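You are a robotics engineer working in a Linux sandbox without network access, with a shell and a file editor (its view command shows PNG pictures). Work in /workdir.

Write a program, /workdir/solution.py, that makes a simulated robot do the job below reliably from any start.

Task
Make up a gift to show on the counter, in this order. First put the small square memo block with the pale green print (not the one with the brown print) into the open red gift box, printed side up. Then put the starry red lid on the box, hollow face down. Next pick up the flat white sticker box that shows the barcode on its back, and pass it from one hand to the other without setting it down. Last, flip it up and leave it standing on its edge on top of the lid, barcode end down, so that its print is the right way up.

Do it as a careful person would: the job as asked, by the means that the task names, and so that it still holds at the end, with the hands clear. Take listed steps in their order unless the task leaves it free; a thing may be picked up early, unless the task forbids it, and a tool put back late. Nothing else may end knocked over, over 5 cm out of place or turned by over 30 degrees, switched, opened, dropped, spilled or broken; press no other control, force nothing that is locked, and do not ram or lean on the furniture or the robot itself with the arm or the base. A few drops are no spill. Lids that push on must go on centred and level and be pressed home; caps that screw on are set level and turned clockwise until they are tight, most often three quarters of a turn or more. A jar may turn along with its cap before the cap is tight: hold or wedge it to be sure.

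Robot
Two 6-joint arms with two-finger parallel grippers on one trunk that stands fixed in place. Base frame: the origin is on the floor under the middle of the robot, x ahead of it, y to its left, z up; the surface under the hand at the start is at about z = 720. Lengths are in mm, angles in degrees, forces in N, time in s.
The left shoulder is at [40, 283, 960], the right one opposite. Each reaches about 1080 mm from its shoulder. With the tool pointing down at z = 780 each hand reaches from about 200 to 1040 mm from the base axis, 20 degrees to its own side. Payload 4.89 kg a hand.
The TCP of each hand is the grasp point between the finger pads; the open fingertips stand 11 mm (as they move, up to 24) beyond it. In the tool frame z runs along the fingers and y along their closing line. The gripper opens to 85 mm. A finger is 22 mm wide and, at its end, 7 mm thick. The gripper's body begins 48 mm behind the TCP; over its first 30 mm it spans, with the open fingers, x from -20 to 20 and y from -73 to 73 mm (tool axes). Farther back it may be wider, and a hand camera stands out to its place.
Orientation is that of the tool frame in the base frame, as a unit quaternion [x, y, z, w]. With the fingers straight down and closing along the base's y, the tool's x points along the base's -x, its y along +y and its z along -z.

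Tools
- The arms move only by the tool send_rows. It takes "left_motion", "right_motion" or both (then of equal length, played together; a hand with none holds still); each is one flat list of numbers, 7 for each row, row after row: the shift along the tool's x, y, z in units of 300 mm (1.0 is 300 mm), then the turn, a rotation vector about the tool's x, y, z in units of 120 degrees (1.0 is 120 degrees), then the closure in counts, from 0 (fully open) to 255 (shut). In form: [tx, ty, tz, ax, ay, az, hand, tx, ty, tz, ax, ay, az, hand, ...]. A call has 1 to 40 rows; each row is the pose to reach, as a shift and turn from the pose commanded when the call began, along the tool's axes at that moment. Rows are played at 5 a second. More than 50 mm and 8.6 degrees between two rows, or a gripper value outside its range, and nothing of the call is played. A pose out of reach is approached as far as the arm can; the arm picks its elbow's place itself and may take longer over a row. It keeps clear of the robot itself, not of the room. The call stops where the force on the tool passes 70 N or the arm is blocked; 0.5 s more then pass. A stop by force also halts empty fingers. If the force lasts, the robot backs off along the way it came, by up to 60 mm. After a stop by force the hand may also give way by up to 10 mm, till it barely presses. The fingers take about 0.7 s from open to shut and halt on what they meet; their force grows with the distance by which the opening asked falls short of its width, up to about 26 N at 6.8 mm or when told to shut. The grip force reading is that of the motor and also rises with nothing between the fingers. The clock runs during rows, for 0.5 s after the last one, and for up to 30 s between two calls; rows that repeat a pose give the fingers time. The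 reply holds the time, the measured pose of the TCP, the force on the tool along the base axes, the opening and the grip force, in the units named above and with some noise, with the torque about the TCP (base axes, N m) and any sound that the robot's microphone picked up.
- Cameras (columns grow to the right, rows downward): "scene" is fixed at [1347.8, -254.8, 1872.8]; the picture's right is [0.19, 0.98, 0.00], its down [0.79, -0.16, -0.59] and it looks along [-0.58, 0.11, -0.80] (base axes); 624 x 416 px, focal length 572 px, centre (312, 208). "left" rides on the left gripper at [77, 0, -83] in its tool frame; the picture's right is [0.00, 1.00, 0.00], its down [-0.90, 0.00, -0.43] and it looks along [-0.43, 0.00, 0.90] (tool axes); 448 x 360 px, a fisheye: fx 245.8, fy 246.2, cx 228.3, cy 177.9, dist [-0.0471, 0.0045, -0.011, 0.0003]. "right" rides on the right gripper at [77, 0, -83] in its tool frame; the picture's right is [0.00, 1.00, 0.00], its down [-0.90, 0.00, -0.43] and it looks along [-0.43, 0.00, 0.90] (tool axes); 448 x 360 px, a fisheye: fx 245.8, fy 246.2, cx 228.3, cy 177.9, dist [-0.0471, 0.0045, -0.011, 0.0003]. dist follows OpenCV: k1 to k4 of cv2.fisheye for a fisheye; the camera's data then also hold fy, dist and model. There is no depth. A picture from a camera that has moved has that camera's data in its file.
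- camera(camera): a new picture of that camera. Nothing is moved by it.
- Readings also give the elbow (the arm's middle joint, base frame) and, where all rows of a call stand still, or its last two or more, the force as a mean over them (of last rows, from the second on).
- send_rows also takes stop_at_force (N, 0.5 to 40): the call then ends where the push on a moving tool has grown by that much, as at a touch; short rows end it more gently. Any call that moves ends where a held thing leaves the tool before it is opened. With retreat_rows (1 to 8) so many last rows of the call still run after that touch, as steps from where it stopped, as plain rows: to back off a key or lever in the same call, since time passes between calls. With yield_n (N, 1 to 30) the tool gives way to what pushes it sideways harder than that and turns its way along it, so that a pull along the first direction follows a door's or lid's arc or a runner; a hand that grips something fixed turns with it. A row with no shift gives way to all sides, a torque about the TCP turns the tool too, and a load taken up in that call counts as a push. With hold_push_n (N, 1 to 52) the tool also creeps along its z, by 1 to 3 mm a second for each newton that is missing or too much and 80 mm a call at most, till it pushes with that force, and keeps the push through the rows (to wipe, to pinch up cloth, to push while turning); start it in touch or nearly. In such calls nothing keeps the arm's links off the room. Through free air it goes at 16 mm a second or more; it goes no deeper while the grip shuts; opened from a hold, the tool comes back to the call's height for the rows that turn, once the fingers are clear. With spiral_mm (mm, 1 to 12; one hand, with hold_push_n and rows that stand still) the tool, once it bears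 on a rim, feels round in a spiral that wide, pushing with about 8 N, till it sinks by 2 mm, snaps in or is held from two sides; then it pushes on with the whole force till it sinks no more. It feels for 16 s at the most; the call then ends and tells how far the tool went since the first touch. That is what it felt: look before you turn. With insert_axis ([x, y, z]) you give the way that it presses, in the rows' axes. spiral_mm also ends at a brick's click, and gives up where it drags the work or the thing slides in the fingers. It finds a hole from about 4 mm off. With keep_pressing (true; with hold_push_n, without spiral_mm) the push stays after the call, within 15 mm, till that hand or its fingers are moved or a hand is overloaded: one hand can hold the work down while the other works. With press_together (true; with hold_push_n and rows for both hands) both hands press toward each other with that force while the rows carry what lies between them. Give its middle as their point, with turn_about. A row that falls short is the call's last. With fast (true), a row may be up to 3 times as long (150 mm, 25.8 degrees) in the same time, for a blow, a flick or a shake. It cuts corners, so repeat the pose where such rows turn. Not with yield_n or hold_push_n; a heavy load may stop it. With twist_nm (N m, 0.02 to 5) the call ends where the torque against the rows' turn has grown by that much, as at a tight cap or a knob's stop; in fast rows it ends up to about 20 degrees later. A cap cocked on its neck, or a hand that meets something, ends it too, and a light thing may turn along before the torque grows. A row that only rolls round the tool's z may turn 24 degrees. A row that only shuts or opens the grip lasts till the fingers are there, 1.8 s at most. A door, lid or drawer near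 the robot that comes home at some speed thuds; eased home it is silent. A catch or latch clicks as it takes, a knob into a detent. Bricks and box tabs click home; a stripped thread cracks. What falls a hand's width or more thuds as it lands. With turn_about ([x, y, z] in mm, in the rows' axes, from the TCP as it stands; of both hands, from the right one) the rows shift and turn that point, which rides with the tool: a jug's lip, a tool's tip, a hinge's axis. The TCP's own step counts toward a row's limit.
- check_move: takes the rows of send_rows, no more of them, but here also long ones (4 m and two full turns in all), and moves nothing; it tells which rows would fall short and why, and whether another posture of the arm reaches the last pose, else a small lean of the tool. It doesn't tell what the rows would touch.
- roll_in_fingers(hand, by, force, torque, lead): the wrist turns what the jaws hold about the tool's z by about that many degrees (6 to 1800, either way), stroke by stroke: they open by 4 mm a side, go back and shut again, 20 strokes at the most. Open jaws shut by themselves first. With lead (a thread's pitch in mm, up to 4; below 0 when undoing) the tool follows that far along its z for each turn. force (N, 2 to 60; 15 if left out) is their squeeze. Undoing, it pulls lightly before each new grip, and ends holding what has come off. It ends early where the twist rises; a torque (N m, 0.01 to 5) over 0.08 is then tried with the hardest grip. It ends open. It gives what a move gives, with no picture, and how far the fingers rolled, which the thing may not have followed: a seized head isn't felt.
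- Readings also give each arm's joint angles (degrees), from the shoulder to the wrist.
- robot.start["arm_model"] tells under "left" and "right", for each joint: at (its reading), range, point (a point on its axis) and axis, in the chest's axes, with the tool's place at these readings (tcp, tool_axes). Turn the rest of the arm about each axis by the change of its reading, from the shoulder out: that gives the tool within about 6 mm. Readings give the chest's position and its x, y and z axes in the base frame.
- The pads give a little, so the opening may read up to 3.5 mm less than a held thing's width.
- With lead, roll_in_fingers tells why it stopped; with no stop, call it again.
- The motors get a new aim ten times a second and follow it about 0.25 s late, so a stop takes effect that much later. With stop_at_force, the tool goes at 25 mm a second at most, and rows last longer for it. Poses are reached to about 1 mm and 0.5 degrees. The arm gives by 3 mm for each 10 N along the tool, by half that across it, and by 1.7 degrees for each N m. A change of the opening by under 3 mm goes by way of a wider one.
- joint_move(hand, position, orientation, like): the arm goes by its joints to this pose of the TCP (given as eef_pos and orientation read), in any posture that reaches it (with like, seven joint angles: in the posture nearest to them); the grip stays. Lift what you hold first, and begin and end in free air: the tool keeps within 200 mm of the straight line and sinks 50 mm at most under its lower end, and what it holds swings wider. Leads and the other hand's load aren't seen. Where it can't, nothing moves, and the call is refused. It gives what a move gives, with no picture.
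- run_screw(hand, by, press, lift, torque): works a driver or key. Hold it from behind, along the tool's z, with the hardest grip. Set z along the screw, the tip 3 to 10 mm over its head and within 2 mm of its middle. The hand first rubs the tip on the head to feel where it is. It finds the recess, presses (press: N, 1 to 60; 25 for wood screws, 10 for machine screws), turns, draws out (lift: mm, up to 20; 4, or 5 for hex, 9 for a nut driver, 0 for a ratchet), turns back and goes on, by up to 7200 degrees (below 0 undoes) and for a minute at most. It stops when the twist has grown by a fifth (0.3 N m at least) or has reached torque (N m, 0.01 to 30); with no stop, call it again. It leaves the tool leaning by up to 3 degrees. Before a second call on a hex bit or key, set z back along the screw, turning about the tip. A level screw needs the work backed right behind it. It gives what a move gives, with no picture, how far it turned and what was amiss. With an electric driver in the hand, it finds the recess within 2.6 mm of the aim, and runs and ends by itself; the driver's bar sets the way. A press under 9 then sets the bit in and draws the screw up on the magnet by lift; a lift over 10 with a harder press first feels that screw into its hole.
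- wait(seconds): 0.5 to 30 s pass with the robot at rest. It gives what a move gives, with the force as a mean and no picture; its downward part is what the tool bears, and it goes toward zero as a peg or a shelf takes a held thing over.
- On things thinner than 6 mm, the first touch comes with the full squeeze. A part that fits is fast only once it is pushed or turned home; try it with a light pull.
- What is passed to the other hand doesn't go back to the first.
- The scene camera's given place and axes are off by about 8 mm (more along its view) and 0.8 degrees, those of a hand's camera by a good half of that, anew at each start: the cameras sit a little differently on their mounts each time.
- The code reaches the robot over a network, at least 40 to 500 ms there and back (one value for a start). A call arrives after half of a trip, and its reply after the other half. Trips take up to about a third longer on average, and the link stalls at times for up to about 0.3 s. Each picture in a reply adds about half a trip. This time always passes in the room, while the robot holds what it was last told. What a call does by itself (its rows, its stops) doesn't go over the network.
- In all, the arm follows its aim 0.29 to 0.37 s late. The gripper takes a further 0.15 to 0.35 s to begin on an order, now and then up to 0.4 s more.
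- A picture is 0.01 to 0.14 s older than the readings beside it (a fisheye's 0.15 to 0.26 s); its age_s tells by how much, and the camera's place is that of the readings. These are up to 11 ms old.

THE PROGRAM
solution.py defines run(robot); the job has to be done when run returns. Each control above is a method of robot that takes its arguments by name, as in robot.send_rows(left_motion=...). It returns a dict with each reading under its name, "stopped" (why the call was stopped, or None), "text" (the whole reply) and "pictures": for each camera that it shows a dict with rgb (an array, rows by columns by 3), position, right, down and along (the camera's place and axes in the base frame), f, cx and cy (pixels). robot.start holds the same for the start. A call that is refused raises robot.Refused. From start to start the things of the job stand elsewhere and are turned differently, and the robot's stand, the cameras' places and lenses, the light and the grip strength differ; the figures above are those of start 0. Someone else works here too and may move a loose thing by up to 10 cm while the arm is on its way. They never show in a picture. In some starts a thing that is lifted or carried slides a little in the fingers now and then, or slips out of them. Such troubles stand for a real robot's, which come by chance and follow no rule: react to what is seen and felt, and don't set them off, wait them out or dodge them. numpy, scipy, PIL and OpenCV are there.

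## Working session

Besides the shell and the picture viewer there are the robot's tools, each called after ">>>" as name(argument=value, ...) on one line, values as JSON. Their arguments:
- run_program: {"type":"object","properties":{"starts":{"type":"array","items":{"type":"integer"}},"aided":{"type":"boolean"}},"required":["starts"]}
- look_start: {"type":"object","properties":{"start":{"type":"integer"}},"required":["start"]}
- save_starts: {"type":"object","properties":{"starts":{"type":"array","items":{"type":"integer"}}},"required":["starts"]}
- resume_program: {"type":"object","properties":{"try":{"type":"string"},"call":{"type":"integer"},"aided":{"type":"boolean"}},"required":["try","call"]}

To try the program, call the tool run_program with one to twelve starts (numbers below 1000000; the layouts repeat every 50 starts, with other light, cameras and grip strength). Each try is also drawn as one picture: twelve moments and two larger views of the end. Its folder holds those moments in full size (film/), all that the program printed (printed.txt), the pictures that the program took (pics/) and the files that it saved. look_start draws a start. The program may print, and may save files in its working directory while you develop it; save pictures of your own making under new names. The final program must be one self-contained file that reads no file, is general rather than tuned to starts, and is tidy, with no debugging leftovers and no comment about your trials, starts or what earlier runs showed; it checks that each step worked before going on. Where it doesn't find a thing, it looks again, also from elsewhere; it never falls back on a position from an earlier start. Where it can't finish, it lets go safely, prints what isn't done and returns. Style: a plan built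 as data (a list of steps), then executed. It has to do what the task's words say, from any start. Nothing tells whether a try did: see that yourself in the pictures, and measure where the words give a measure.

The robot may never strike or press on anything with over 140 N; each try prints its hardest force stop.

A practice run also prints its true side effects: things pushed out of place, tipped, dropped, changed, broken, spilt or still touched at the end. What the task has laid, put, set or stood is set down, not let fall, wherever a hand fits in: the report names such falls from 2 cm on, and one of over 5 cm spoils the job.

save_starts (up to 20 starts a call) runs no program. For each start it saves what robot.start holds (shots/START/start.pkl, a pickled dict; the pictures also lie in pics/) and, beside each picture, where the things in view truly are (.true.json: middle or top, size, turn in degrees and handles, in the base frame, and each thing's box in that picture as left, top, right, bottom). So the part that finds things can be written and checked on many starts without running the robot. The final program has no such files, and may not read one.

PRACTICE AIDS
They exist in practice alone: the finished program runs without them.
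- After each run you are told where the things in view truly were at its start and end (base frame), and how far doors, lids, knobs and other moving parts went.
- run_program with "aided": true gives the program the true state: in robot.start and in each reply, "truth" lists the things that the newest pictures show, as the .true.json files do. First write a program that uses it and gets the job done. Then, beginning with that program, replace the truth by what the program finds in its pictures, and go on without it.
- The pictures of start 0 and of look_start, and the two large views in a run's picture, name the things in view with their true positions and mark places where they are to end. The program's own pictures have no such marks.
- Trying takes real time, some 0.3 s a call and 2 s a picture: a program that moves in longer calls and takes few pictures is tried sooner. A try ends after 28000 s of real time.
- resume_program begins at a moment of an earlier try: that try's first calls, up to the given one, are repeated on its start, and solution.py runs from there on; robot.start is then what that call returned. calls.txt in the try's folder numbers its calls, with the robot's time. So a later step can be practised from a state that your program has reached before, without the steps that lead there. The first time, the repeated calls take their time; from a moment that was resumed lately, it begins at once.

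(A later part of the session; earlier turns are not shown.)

```bash
cd /workdir; ls; ls dev src; wc -l src/*.py; cat dev/build.sh; cat dev/cases.json; cat dev/inject.py
```

```text
dev
pics
runs
shots
solution.py
src
start0
dev:
base.py
build.sh
cal.pkl
cases.json
cat.py
dbg.py
e1.py
e2.py
e3.py
e4.py
e5.py
e6.py
e7.py
e8.py
e9.py
ed.py
f1.py
f2.py
faces.pkl
h1.py
inject.py
kin.py
mk.py
mock.py
o1.py
o2.py
o3.py
o4.py
o5.py
o6.py
off.py
p2_old.py
rows.py
scenes
sheet.py
sheet0.png
sheet12.png
sheet18.png
sheet24.png
sheet6.png
sm.py
src_013
src_015
src_016
src_019
src_021
src_022
src_023
src_025
sv.py
t1.py
tab.py
tab.txt
v.png
vt.py
vt2.py
vt3.py
vt4.py
vt5.py
vt6.py

src:
p1_geometry.py
p2_vision.py
p3_scene.py
p4_arms.py
p5_work.py
p6_moves.py
p7_worker.py
p8_steps.py
   265 src/p1_geometry.py
   341 src/p2_vision.py
   170 src/p3_scene.py
   123 src/p4_arms.py
   134 src/p5_work.py
   310 src/p6_moves.py
   365 src/p7_worker.py
   547 src/p8_steps.py
  2255 total
#!/bin/bash
# usage: build.sh [extra files]
cd /workdir; cat src/p*.py "$@" > solution.py; python -c "import ast;ast.parse(open('solution.py').read())"; wc -l solution.py
{"100": [["seat", 4, 0, 0], ["stickerdrop", 0.5]], "101": [["seat", 0, -4, 0], ["stickerdrop", 0.7]], "102": [["aside"], ["stickerdrop", 0.85]], "103": [["memoflip", 70], ["only"]], "104": [["memorim", 0, 50, -10], ["seat", 3, 3, 2.5]], "105": [["liddrop", 130], ["stickerearly", 0.1]], "106": [["liddrop", 70], ["stickerearly", 0.6]], "108": [["liddrop", 15]], "109": [["memorim", 60, 0, -10], ["stickerdrop", 0.95]], "110": [["memoflip", 95]], "111": [["memorim", 20, 5, 0], ["only"]], "112": [["memorim", 0, 28, 0], ["only"]], "113": [["memorim", 0, 42, 0], ["only"]], "114": [["memorim", 0, 58, 0], ["only"]], "115": [["memorim", 0, 72, 0], ["only"]],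 "116": [["memorim", 50, 0, 0], ["only"]], "117": [["memorim", 72, 0, 0], ["only"]], "118": [["memorim", 88, 0, 0], ["only"]], "119": [["memorim", 60, 45, 0], ["only"]], "120": [["memorim", 48, 28, 20], ["only"]], "121": [["memorim", 0, -24, 30], ["only"]], "122": [["memorim", 0, 0, 0], ["only"]], "123": [["memorim", 0, 10, 0], ["only"]]}
# ---- development only: faults of my own making, to exercise the recovery code
import os as _os, json as _json
_case = _json.load(open('/workdir/dev/cases.json')).get(_os.getcwd().split('start')[-1], [])
_done = set()
def _once(k):
    c = next((c for c in _case if c[0] == k), None)
    if c is None or k in _done: return None
    _done.add(k); LOG('!! INJECT', c); return c
_mb = measure_box
def measure_box(work):
    _mb(work)
    for c in _case:
        if c[0] == 'seat': work._off = c[1:]
_eor = ease_over_rim
def ease_over_rim(work, seat):
    if c := _once('seat'): seat = nudged(seat, [c[1], c[2], 0, 0, 0, c[3]])
    if _once('aside'): raise Trouble('injected')
    return _eor(work, seat)
_bl = bring_lid
def bring_lid(work, target):
    if c := _once('liddrop'):
        corners = lid_route(work.scene, work.hold_on(LID), held_lid(work), target)[1]
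        carry_lid(work, corners[0]); carry_lid(work, corners[1]) if c[1] < 150 else None
        way = unit((place(corners[0]) - place(corners[2])) * [1, 1, 0])
        carry_lid(work, shifted(corners[2], way * c[1]))
        spread_hands(work, held_lid(work), 14)
        raise Trouble('the lid slipped from between the hands')
    _bl(work, target)
_tr = Worker.travel
def _travel(work, hand, goal, opening=None):
    name = work.loads.get(hand, [None])[0]; arms = work.arms
    def drop():
        arms.grip(hand, JAW if name == MEMO else 60); raise Slip('injected slip')
    if name == MEMO and (c := _once('memoflip')):
        T = arms.tool(hand); arms.move({hand: shifted(T, 90 * Z)})
        T = arms.tool(hand)
        opts = [T @ pose(axes=turn(Y, s * c[1])) for s in (1, -1)]
        arms.move({hand: min(opts, key=lambda G: float(work.scene.strain(hand, G[None], JAW)[0]))}); drop()
    if name == MEMO and (c := _once('memorim')):
        _tr(work, hand, shifted(goal, work.scene.things[BOX][:3, :3] @ [c[1], c[2], c[3]])); drop()
    if name == STICKER and work.receiver == hand and (c := _once('stickerdrop')):
        route = next(work.freest_routes(hand, goal, 20))[0]; k = max(2, int(len(route) * c[1]))
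        arms.follow(hand, route[:k], np.full(k, 25.0)); drop()
    if name == STICKER and work.receiver is None and (c := _once('stickerearly')):
        route = next(work.freest_routes(hand, goal, 20))[0]; k = max(2, int(len(route) * c[1]))
        arms.follow(hand, route[:k], np.full(k, 25.0)); drop()
    return _tr(work, hand, goal, opening)
Worker.travel = _travel
if any(c[0] == 'only' for c in _case): del PLAN[2:-1]
for _s in PLAN:
    if _case: _s.goes = min(_s.goes, 14)
```

```bash
cd /workdir; cat src/p1_geometry.py src/p2_vision.py
```

```text
"""Makes up a gift on the counter with two arms.

The memo block goes into the gift box, the lid onto the box, and the sticker box is
passed from hand to hand and stood on the lid. The lid and the sticker box are wider
than a jaw: the lid is carried between both hands, and the sticker box is slid over the
counter's edge to be pinched there. Lengths are in mm, angles in degrees, forces in N.
"""
from copy import copy
from dataclasses import dataclass, replace
from itertools import islice, product
from typing import Callable

import cv2
import numpy as np
from scipy import ndimage
from scipy.spatial.transform import Rotation

COUNTER = 720.0
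MEMO, BOX, LID, GIFT, STICKER = "memo block", "gift box", "lid", "closed box", "sticker box"
RED = (BOX, LID, GIFT)
# A thing's frame lies in its middle, z through its upper face. The sticker box's z goes
# through its back and its x toward the barcode end.
SIZE = {
    MEMO: np.array([70.0, 70.0, 22.0]),
    BOX: np.array([150.0, 110.0, 60.0]),
    LID: np.array([158.0, 118.0, 20.0]),
    GIFT: np.array([158.0, 118.0, 62.0]),
    STICKER: np.array([148.0, 125.0, 18.0]),
}
WALL, FLOOR = 2.0, 4.0
LATTICE = np.array(list(product((-0.5, 0.0, 0.5), repeat=3)))


class Trouble(Exception):
    """Something did not go as planned; the step may be tried again."""


class Slip(Trouble):
    """The robot felt something leave a hand."""


# ------------------------------------------------------------------------------ poses

X, Y, Z = np.eye(3)
DOWN = np.diag([-1.0, 1.0, -1.0])


def unit(v):
    return v / np.maximum(np.linalg.norm(v, axis=-1, keepdims=True), 1e-9)


def dot(a, b):
    return np.sum(a * b, axis=-1)


def turn(axis, degrees):
    return Rotation.from_rotvec(np.multiply.outer(np.radians(degrees), axis)).as_matrix()


UPRIGHT, OVERTURNED = np.eye(3), turn(X, 180)
ON_EDGE = [turn(axis, degrees) for degrees in (90, -90) for axis in (X, Y)]
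RESTS = [UPRIGHT, OVERTURNED, *ON_EDGE]


def pose(position=(0, 0, 0), axes=np.eye(3)):
    position, axes = np.asarray(position, float), np.asarray(axes, float)
    T = np.zeros(np.broadcast_shapes(position.shape[:-1], axes.shape[:-2]) + (4, 4))
    T[..., :3, :3], T[..., :3, 3], T[..., 3, 3] = axes, position, 1.0
    return T


def tool_pose(position, x, z):
    return pose(position, np.stack([x, np.cross(z, x), z], axis=-1))


def on_counter(name, T):
    """The thing lying upright on the counter, straight under T and headed like it."""
    return pose([*place(T)[:2], COUNTER + SIZE[name][2] / 2], turn(Z, heading(T)))


def lies_on_counter(name, T):
    return abs(T[2, 2]) > 0.999 and place(T)[2] < COUNTER + SIZE[name][2] / 2 + 5


def in_box(T, box):
    return distance_to_block(place(T), box, SIZE[BOX]) < -5


def place(T):
    return T[..., :3, 3]


def heading(T):
    return np.degrees(np.arctan2(T[..., 1, 0], T[..., 0, 0]))


def inverse(T):
    return np.linalg.inv(T)


def shifted(T, by):
    return pose(place(T) + by, T[..., :3, :3])


def backed(T, distance):
    return shifted(T, -distance * T[..., :3, 2])


def nudged(T, step):
    """T shifted (mm) and turned (degrees) along its own axes."""
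    return T @ pose(step[:3], Rotation.from_rotvec(step[3:], degrees=True).as_matrix())


def carried(T, points):
    return points @ np.swapaxes(T[..., :3, :3], -1, -2) + T[..., None, :3, 3]


def apart(A, B):
    """Distance and angle between two poses."""
    angle = Rotation.from_matrix(A[:3, :3].T @ B[:3, :3]).magnitude()
    return np.linalg.norm(place(A) - place(B)), np.degrees(angle)


def between(A, B, shares):
    vector = Rotation.from_matrix(A[:3, :3].T @ B[:3, :3]).as_rotvec()
    axes = A[:3, :3] @ Rotation.from_rotvec(np.multiply.outer(shares, vector)).as_matrix()
    return pose(place(A) + np.multiply.outer(shares, place(B) - place(A)), axes)


def wrapped(degrees, period=360.0):
    return (degrees + period / 2) % period - period / 2


# ------------------------------------------------------------------------------- arms

HANDS = ("left", "right")
OTHER = {"left": "right", "right": "left"}
MIRROR = {"left": np.array([1.0, 1.0, 1.0]), "right": np.array([1.0, -1.0, 1.0])}
SHOULDER = np.array([60.0, 420.0, 960.0])
UPPER_ARM, FOREARM, WRIST_SIDE, WRIST_LINK, HAND_LENGTH = 425.0, 392.0, 134.0, 100.0, 242.1
JOINT_LOW = np.array([-160.0, -80.0, 14.0, -55.0, 16.0, -172.0])
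JOINT_HIGH = np.array([160.0, 106.0, 156.0, 271.0, 162.0, 172.0])
JAW = 85.0
CAMERA = np.array([77.0, 0.0, -83.0])


def arm_plane(swing):
    """The level directions along the left arm's plane and out of it."""
    c, s = np.cos(swing), np.sin(swing)
    return np.stack([c, -s, 0 * c], axis=-1), np.stack([s, c, 0 * c], axis=-1)


def joints(hand, T):
    """Joint angles for tool poses; out of reach the elbow comes out below zero."""
    m = MIRROR[hand]
    x, z = T[..., :3, 0] * m, T[..., :3, 2] * m
    wrist = place(T) * m - HAND_LENGTH * z - SHOULDER
    radius = np.maximum(np.hypot(wrist[..., 0], wrist[..., 1]), WRIST_SIDE)
    swing = -np.arctan2(wrist[..., 1], wrist[..., 0]) - np.arcsin(WRIST_SIDE / radius)
    ahead, out = arm_plane(swing)
    link = unit(np.cross(z, out))
    end = wrist - WRIST_LINK * link
    u, h = dot(end, ahead), end[..., 2]
    cosine = (u * u + h * h - UPPER_ARM**2 - FOREARM**2) / (2 * UPPER_ARM * FOREARM)
    elbow = np.arccos(np.clip(cosine, -1, 1))
    lift = np.arctan2(u, h) - np.arctan2(FOREARM * np.sin(elbow), UPPER_ARM + FOREARM * np.cos(elbow))
    pitch = lift + elbow + np.pi / 2 - np.arctan2(dot(link, ahead), link[..., 2])
    pitch = (pitch + 1.3) % (2 * np.pi) - 1.3
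    tilt = np.arccos(np.clip(-dot(z, out), -1, 1))
    roll = np.arctan2(dot(x, np.cross(z, link)), -dot(x, link))
    elbow = elbow - np.maximum(cosine - 1, 0)
    return np.degrees(np.stack([swing, lift, elbow, pitch, tilt, roll], axis=-1))


def joint_room(q):
    return np.minimum(q - JOINT_LOW, JOINT_HIGH - q).min(axis=-1)


def arm_frames(hand, q):
    """The tool's pose and balls (x, y, z, radius) that cover the arm with some to spare."""
    swing, lift, bend, pitch, tilt, roll = np.moveaxis(np.radians(q), -1, 0)
    ahead, out = arm_plane(swing)

    def from_vertical(angle):
        return np.sin(angle)[..., None] * ahead + np.cos(angle)[..., None] * Z

    elbow = SHOULDER + UPPER_ARM * from_vertical(lift)
    end = elbow + FOREARM * from_vertical(lift + bend)
    link = from_vertical(lift + bend + np.pi / 2 - pitch)
    inner = end - WRIST_SIDE * out
    wrist = inner + WRIST_LINK * link
    z = -np.cos(tilt)[..., None] * out + np.sin(tilt)[..., None] * np.cross(out, link)
    x = -np.cos(roll)[..., None] * link + np.sin(roll)[..., None] * np.cross(z, link)
    limbs = [
        (SHOULDER - 138 * out, elbow - 138 * out, 6, 68),
        (elbow - 175 * out, elbow, 3, 74),
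        (elbow, end, 8, 53),
        (end + 20 * out, inner, 4, 53),
        (inner - 22 * link, wrist, 4, 53),
        (wrist - 22 * z, wrist + 70 * z, 3, 53),
    ]
    m = MIRROR[hand]
    centres = np.stack([a + (b - a) * s for a, b, n, _ in limbs for s in np.linspace(0, 1, n)], axis=-2) * m
    radii = np.concatenate([np.full(n, float(r)) for _, _, n, r in limbs])
    return tool_pose((wrist + HAND_LENGTH * z) * m, x * m, z * m), with_radii(centres, radii)


def with_radii(centres, radii):
    return np.concatenate([centres, np.broadcast_to(radii, centres.shape[:-1])[..., None]], axis=-1)


def moved_balls(T, balls):
    return with_radii(carried(T, balls[..., :3]), balls[..., 3])


def fingertip(opening):
    """How far the fingertips stand beyond the TCP."""
    return np.sqrt(57.15**2 - (opening / 2 - 5.9) ** 2) - 32.85


def gripper_balls(opening):
    h, t = np.asarray(opening) / 2, fingertip(opening)
    finger = [
        (7, h + 3.7, t - 4, 4), (7, h + 3.7, t - 13, 4), (6, h + 7, t - 24, 7), (6, h + 8, t - 37, 8),
        (3, h + 20, t - 52, 12), (13, h - 3, t - 47, 7), (3, h / 2 + 38, -72, 14), (5, 20, -72, 18),
    ]
    balls = [(sx * x, sy * y, z, r) for x, y, z, r in finger for sx in (-1, 1) for sy in (-1, 1)]
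    balls += [(0, 0, -105, 40), (0, 0, -140, 42), (-45, 0, -115, 20), (50, 0, -110, 12), (74, 0, -92, 20)]
    return np.moveaxis(np.array([[value + 0 * h for value in ball] for ball in balls]), (0, 1), (-2, -1))


def thing_balls(name):
    """Balls that fill a flat thing."""
    a, b, r = SIZE[name] / 2
    xs, ys = (np.linspace(0.7 * r - s, s - 0.7 * r, int(s // 12) + 1) for s in (a, b))
    return np.array([(x, y, 0, r) for x in xs for y in ys])


GRIPPER, LONG_LINKS = slice(0, 37), slice(37, 54)


def body_balls(hand, q, opening):
    T, arm = arm_frames(hand, q)
    return np.concatenate([moved_balls(T, gripper_balls(opening)), arm], axis=-2)


def room_between(a, b, wary=0.0):
    """The least gap between two sets of balls, in units of the gap to keep, which `wary` widens."""
    p, q = a[..., :3], b[..., :3]
    squares = dot(p, p)[..., :, None] + dot(q, q)[..., None, :] - 2 * p @ np.swapaxes(q, -1, -2)
    radii = a[..., :, None, 3] + b[..., None, :, 3]
    return ((np.sqrt(np.abs(squares)) - radii) / (4 + radii / 4 + wary)).min(axis=(-1, -2))


def distance_to_block(points, T, size):
    beyond = np.abs((points - place(T)) @ T[:3, :3]) - np.asarray(size) / 2
    return np.linalg.norm(np.maximum(beyond, 0), axis=-1) + np.minimum(beyond.max(axis=-1), 0)


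def distance_to_thing(points, name, T):
    outside = distance_to_block(points, T, SIZE[name])
    if name != BOX:
        return outside
    hollow = distance_to_block(points, shifted(T, Z * (WALL + 100)), SIZE[BOX] + [-2 * WALL, -2 * WALL, 200])
    return np.maximum(outside, -hollow)


# --------------------------------------------------------------------------- pictures

FISHEYE_RIM = 0.97
FLAT = np.array([30.0, 30.0, 0.0, 0.0, 0.0, 20.0])
LOOSE = np.array([20.0, 20.0, 20.0, 12.0, 12.0, 12.0])
MOUNT_SPREAD = np.array([4.0, 4.0, 4.0, 0.5, 0.5, 0.5])


def redness(rgb):
    r, g, b = np.moveaxis(rgb, -1, 0)
    return np.minimum(r - 2 * g + b, 2 * (r - g)) / (r + 15)


def paleness(rgb):
    return rgb[..., 2] / (rgb[..., :2].max(axis=-1) + 8)


def spread_by(mask, pixels):
    return cv2.dilate(mask.astype(np.uint8), np.ones((pixels, pixels), np.uint8)) > 0


class View:
    """One picture. `mounts` holds each camera's correction, `cover` the balls in its way."""

    def __init__(self, camera, picture, mounts, cover):
        self.camera, self.lens, self.mounts = camera, picture, mounts
        axes = np.stack([picture[k] for k in ("right", "down", "along")], axis=1)
        self.given = pose(picture["position"], Rotation.from_matrix(axes).as_matrix())
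        self.rgb = np.asarray(picture["rgb"], np.float32)
        self.redness, self.paleness = redness(self.rgb), paleness(self.rgb)
        self.clear = self.uncovered(cover)

    def frame(self, mount=None):
        return nudged(self.given, self.mounts[self.camera] if mount is None else mount)

    def project(self, points, mount=None):
        """Pixels of points; those outside the lens's field land far off the picture."""
        T, lens = self.frame(mount), self.lens
        p = (points - place(T)) @ T[:3, :3]
        off = np.maximum(np.hypot(p[..., 0], p[..., 1]), 1e-9)
        angle = np.minimum(np.arctan2(off, p[..., 2]), 1.4)
        if lens.get("model") == "fisheye":
            radius = angle * np.polyval([*lens["dist"][::-1], 1.0], np.minimum(angle, 1.1) ** 2)
        else:
            radius = np.tan(angle)
        scale = [lens["f"], lens.get("fy", lens["f"])]
        return p[..., :2] * (radius / off)[..., None] * scale + [lens["cx"], lens["cy"]]

    def uncovered(self, cover):
        lens, T = self.lens, self.frame()
        mask = np.ones(self.rgb.shape[:2], np.uint8)
        if lens.get("model") == "fisheye":
            rows, columns = np.indices(mask.shape)
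            mask[np.hypot(columns - lens["cx"], rows - lens["cy"]) > FISHEYE_RIM * lens["f"] * 0.95] = 0
        rays = cover[:, :3] - place(T)
        ranges = np.linalg.norm(rays, axis=1)
        for pixel, ray, far, radius in zip(self.project(cover[:, :3]), rays, ranges, cover[:, 3]):
            if far > radius + 15 and ray @ T[:3, 2] > 0.3 * far:
                size = lens["f"] * np.arcsin(min((radius + 3) / far, 0.9)) + 2
                cv2.circle(mask, (int(pixel[0]), int(pixel[1])), int(size), 0, -1)
        mask[:2] = mask[-2:] = mask[:, :2] = mask[:, -2:] = 0
        return cv2.morphologyEx(mask, cv2.MORPH_OPEN, np.ones((11, 11), np.uint8)).astype(np.float32)

    def hull(self, points):
        """The pixels that a convex body with these corners covers."""
        return cv2.fillConvexPoly(np.zeros_like(self.clear), cv2.convexHull(np.int32(self.project(points))), 1) > 0

    def past_walls(self, box):
        """The same view without what the open box's near walls hide."""
        corners, view = LATTICE * SIZE[BOX], copy(self)
        walls = self.hull(carried(box, corners)) & ~self.hull(carried(box, corners[corners[:, 2] > 0]))
        view.clear = self.clear * ~spread_by(walls, 3)
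        return view

    @staticmethod
    def read(image, pixels):
        """The image's values at a two-dimensional array of pixels."""
        return cv2.remap(image, pixels.astype(np.float32), None, cv2.INTER_LINEAR)


# ------------------------------------------------------------------ fitting the things


@dataclass
class Edges:
    """Points on a thing's edges (in its own frame) and where a picture shows them."""

    view: View
    points: np.ndarray
    normals: np.ndarray
    pixels: np.ndarray
    directions: np.ndarray
    sought: int

    def errors(self, T, mount=None):
        return dot(self.view.project(carried(T, self.points), mount) - self.pixels, self.normals)


def outline(name, eye, whole):
    """Points and directions along the thing's silhouette, or else its broad face's border."""
    half = SIZE[name] / 2
    points, directions = [np.zeros((0, 3))], [np.zeros((0, 3))]
    for along, first, second in ((0, 1, 2), (1, 0, 2), (2, 0, 1)):
        for s1, s2 in product((-1, 1), repeat=2):
            seen1, seen2 = s1 * eye[first] > half[first], s2 * eye[second] > half[second]
            if (seen1 != seen2) if whole else (seen2 and along != 2):
                p = np.zeros((int(half[along] // 3), 3))
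                p[:, along] = np.linspace(5 - half[along], half[along] - 5, len(p))
                p[:, first], p[:, second] = s1 * half[first], s2 * half[second]
                if name == GIFT:
                    p[p[:, 2] < half[2] - SIZE[LID][2], :2] *= SIZE[BOX][:2] / SIZE[LID][:2]
                points.append(p)
                directions.append(np.tile(np.eye(3)[along], (len(p), 1)))
    return np.concatenate(points), np.concatenate(directions)


def find_edges(view, name, T, reach):
    """Seeks the thing's edges within `reach` pixels of where the pose T puts them."""
    red = name in RED
    white = not red and T[2, 2] > 0.7
    points, directions = outline(name, carried(inverse(T), place(view.frame())[None])[0], not white)
    if not len(points):
        return Edges(view, points, np.zeros((0, 2)), np.zeros((0, 2)), directions, 0)
    pixels = view.project(carried(T, points))
    normals = unit(view.project(carried(T, points + directions)) - pixels)[:, ::-1] * [1, -1]
    inward = points * [0.9, 0.9, 1.0 if white else 0.9]
    normals *= np.sign(dot(normals, pixels - view.project(carried(T, inward))))[:, None]
    offsets = np.arange(-reach - 3, reach + 3.1, 0.5)
    lines = pixels[:, None] + offsets[:, None] * normals[:, None]
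    visible = view.read(view.clear, lines).min(axis=1) > 0.99
    colours = view.read(view.rgb, lines)
    steps = (colours[:, :-2] - colours[:, 2:])[:, 3:-3]
    fall, fitting = np.linalg.norm(steps, axis=-1), True
    if red:
        tone = view.read(view.redness, lines)
        inner, outer = tone[:, :-8], tone[:, 8:]
        fitting = (inner > 0.03) & (outer < np.minimum(inner - 0.06, 0.16))
        visible &= outer.min(axis=1) < 0.16
    elif white:
        fitting = (view.read(view.paleness, lines)[:, :-8] > 0.68) & (colours[:, :-8, 2] > 72)
        fall = steps[..., 2]
    offsets = offsets[4:-4]
    merit = np.where(fitting & (np.abs(offsets) <= reach), fall, 0) / (1 + (offsets / (1.5 * reach)) ** 2)
    best = np.clip(merit.argmax(axis=1), 2, len(offsets) - 3)
    rows = np.arange(len(best))
    window = best[:, None] + np.arange(-2, 3)
    weights = np.maximum(fall[rows[:, None], window] - 0.4 * fall[rows, best][:, None], 0) + 1e-9
    shift = (weights * offsets[window]).sum(axis=1) / weights.sum(axis=1)
    good = visible & (merit[rows, best] > 6.5)
    found = pixels + shift[:, None] * normals
    return Edges(view, points[good], normals[good], found[good], directions[good], int(visible.sum()))


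def robust_fit(errors, spread, scale):
    """The parameters, each about `spread` from zero, that make errors(parameters) small."""
    x, free = np.zeros(len(spread)), np.flatnonzero(spread)
    e = errors(x)
    slopes = np.stack([(errors(0.01 * np.eye(len(x))[i]) - e) / 0.01 for i in free], axis=1)
    for _ in range(6):
        weights = 1 / (1 + (e / scale) ** 2)
        prior = 1 / spread[free] ** 2
        normal = slopes.T @ (slopes * weights[:, None]) + np.diag(prior)
        x[free] -= np.linalg.solve(normal, slopes.T @ (weights * e) + prior * x[free])
        e = errors(x)
    return x


@dataclass
class Fit:
    """A pose and how the pictures bear it out.

    Of the outline's points that are in sight (`sought`), the share `support` lies on an
    edge; `firmness` counts these along whichever of its two main directions has fewer.
    """

    pose: np.ndarray
    support: float
    firmness: int
    sought: int

    @property
    def sure(self):
        return self.support > 0.68 and self.firmness >= 8

    @property
    def refuted(self):
        return self.support < 0.5 and self.sought > 25


def judge(views, name, T):
    slacks = [np.hypot(1.1, view.lens["f"] / np.linalg.norm(place(T) - place(view.frame()))) for view in views]
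    edges = [find_edges(view, name, T, round(slack) + 2) for view, slack in zip(views, slacks)]
    held = np.concatenate([e.directions[np.abs(e.errors(T)) < slack] for e, slack in zip(edges, slacks)])
    sought = sum(e.sought for e in edges)
    return Fit(T, len(held) / max(sought, 1), int(held.sum(axis=0)[:2].min()), sought)


def freedom(T):
    """How a thing at rest may be off its pose: along level ground, or any way if it leans."""
    up = np.abs(T[2, :3])
    return np.concatenate([30.0 * (up < 0.5), 20.0 * (up > 0.5)]) if up.max() > 0.9999 else LOOSE


def fit_thing(views, name, T, spread, reaches=(9, 5, 3, 2)):
    for reach in reaches:
        edges = [find_edges(view, name, T, reach) for view in views]

        def errors(step):
            return np.concatenate([e.errors(nudged(T, step)) for e in edges])

        T = nudged(T, robust_fit(errors, spread, reach / 4))
    return judge(views, name, T)


def calibrate(views, things, cameras, reaches):
    """Adjusts the cameras' mounts and the things' poses till all pictures agree."""
    mounts, names = views[0].mounts, list(things)
    spread = np.concatenate([np.tile(MOUNT_SPREAD, len(cameras)), np.tile(FLAT, len(names)), [1.0, 1.0]])
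    for reach in reaches:
        edges = [(name, find_edges(view, name, things[name], reach)) for name in names for view in views]

        def unpack(x):
            blocks = x[:-2].reshape(-1, 6)
            return ({c: mounts[c] + b for c, b in zip(cameras, blocks)},
                    {n: nudged(things[n], b) for n, b in zip(names, blocks[len(cameras):])})

        def errors(x):
            new_mounts, poses = unpack(x)
            bleed = {name: x[-1 if name in RED else -2] for name in names}
            drift = [new_mounts[c] / MOUNT_SPREAD for c in cameras]
            return np.concatenate(
                [e.errors(poses[n], new_mounts.get(e.view.camera)) + bleed[n] for n, e in edges] + drift)

        new_mounts, poses = unpack(robust_fit(errors, spread, reach / 4))
        mounts.update(new_mounts)
        things.update(poses)


# ------------------------------------------------------------------ finding the things

CELL = 4.0
AREA = (440.0, 1200.0, -700.0, 560.0)


def plan_grid(area, z, cell=CELL):
    x, y = np.meshgrid(np.arange(area[0], area[1], cell), np.arange(area[2], area[3], cell), indexing="ij")
    return np.stack([x, y, np.full_like(x, z)], axis=-1)


def plan_view(views, grid, image_of):
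    """The mean of the pictures as they fall on a level grid, and where any of them does."""
    total, weight = 0.0, 1e-6
    for view in views:
        pixels = view.project(grid)
        nearness = (400 / np.linalg.norm(grid - place(view.frame()), axis=-1)) ** 2
        share = view.read(view.clear, pixels) * nearness
        total, weight = total + share * view.read(image_of(view), pixels), weight + share
    return (total / weight).astype(np.float32), (weight > 0.02).astype(np.float32)


def oblong(size, yaw, grow):
    reach = int((np.hypot(*size[:2]) / 2 + 16) / CELL)
    cells = np.moveaxis(np.mgrid[-reach:reach + 1, -reach:reach + 1], 0, -1) * CELL
    beyond = (np.abs(cells @ turn(Z, yaw)[:2, :2]) - size[:2] / 2 - grow).max(axis=-1)
    return np.clip(0.5 - beyond / CELL, 0, 1).astype(np.float32)


@dataclass
class Bed:
    """Where a thing may rest: an area of a plane, and the thing's axes in that plane's frame."""

    ground: np.ndarray
    area: tuple
    rest: np.ndarray


OPEN_COUNTER = Bed(pose(COUNTER * Z), AREA, UPRIGHT)


def bed_under(name, T, reach=250.0):
    rest = max(RESTS, key=lambda rest: rest[2] @ T[2, :3])
    ground = backed(T @ pose(axes=rest.T), np.abs(rest[2]) @ SIZE[name] / 2)
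    return Bed(ground, (-reach, reach, -reach, reach), rest)


def beds_after_fall(name, others):
    """Every way in which a thing may have landed: on the counter, on another thing or against it."""
    near = (-170.0, 170.0, -170.0, 170.0)
    beds = [replace(OPEN_COUNTER, rest=rest) for rest in RESTS[:4]]
    for other, T in others.items():
        height = place(T)[2] + SIZE[other][2] / 2 - COUNTER
        top = pose([*place(T)[:2], COUNTER + height], turn(Z, heading(T)))
        beds += [Bed(top, near, rest) for rest in RESTS[:4]]
        for side, slope, rest in product(range(0, 360, 90), (15, 27, 40, 55, 72), RESTS[:2]):
            if 0.4 < height / np.sin(np.radians(slope)) / SIZE[name][0] < 1.15:
                out = turn(Z, side) @ X
                beds += [Bed(top @ pose(out * SIZE[other] / 2, turn(Z, side) @ turn(Y, way * slope)), near, rest)
                         for way in ((1, -1) if (name, other) == (MEMO, BOX) else (1,))]
    return beds


def rough_places(views, name, bed, count=5):
    """Scores and poses where an oblong of the thing's size and colour stands out on the bed."""
    size = np.abs(bed.rest) @ SIZE[name]
    grid = plan_grid(bed.area, size[2])
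    plan, seen = plan_view(views, carried(bed.ground, grid), lambda view: (
        np.clip((view.redness - 0.02) * 7, 0, 1) if name in RED
        else np.clip((view.paleness - 0.6) * 3, 0, 1) * np.clip(view.rgb[..., 2] / 100 - 0.3, 0, 1)))

    def mean(kernel):
        shown, total = (cv2.filter2D(m, -1, kernel, borderType=cv2.BORDER_CONSTANT) for m in (seen, plan * seen))
        return total / np.maximum(shown, 0.6 * kernel.sum() + 0.01)

    yaws = np.arange(0, 90 if size[0] == size[1] else 180, 5)
    scores = np.stack([mean(oblong(size, yaw, -1) - oblong(size, yaw, -17))
                       - mean(oblong(size, yaw, 12) - oblong(size, yaw, 2))
                       + 0.3 * mean(oblong(size, yaw, -17)) for yaw in yaws])
    best, found = scores.max(axis=0), []
    while len(found) < count and best.max() > 0.2:
        i, j = np.unravel_index(best.argmax(), best.shape)
        axes = turn(Z, yaws[scores[:, i, j].argmax()]) @ bed.rest
        found.append((best[i, j], bed.ground @ pose(grid[i, j] * [1, 1, 0.5], axes)))
        best[np.linalg.norm(grid - grid[i, j], axis=-1) < 0.7 * SIZE[name][1]] = 0
    return found


def faces_of(views, name, T, margin=5):
    """The face on T's z axis, a pixel to the mm, from the sharpest pictures that show it."""
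    a, b, c = SIZE[name] / 2
    grid, faces = plan_grid((margin - a, a - margin, margin - b, b - margin), c, 1.0), []
    for view in views:
        eye = carried(inverse(T), place(view.frame())[None])[0]
        pixels = view.project(carried(T, grid))
        shown = view.read(view.clear, pixels) > 0.99
        if shown.mean() > 0.7 and unit(eye)[2] > 0.25:
            face = view.read(view.rgb, pixels)
            face[~shown] = np.median(face[shown], axis=0)
            faces.append((shown.mean() ** 4 * view.lens["f"] ** 2 * eye[2] / np.linalg.norm(eye) ** 3, face))
    return [face for _, face in sorted(faces, key=lambda pair: -pair[0])[:3]]
```

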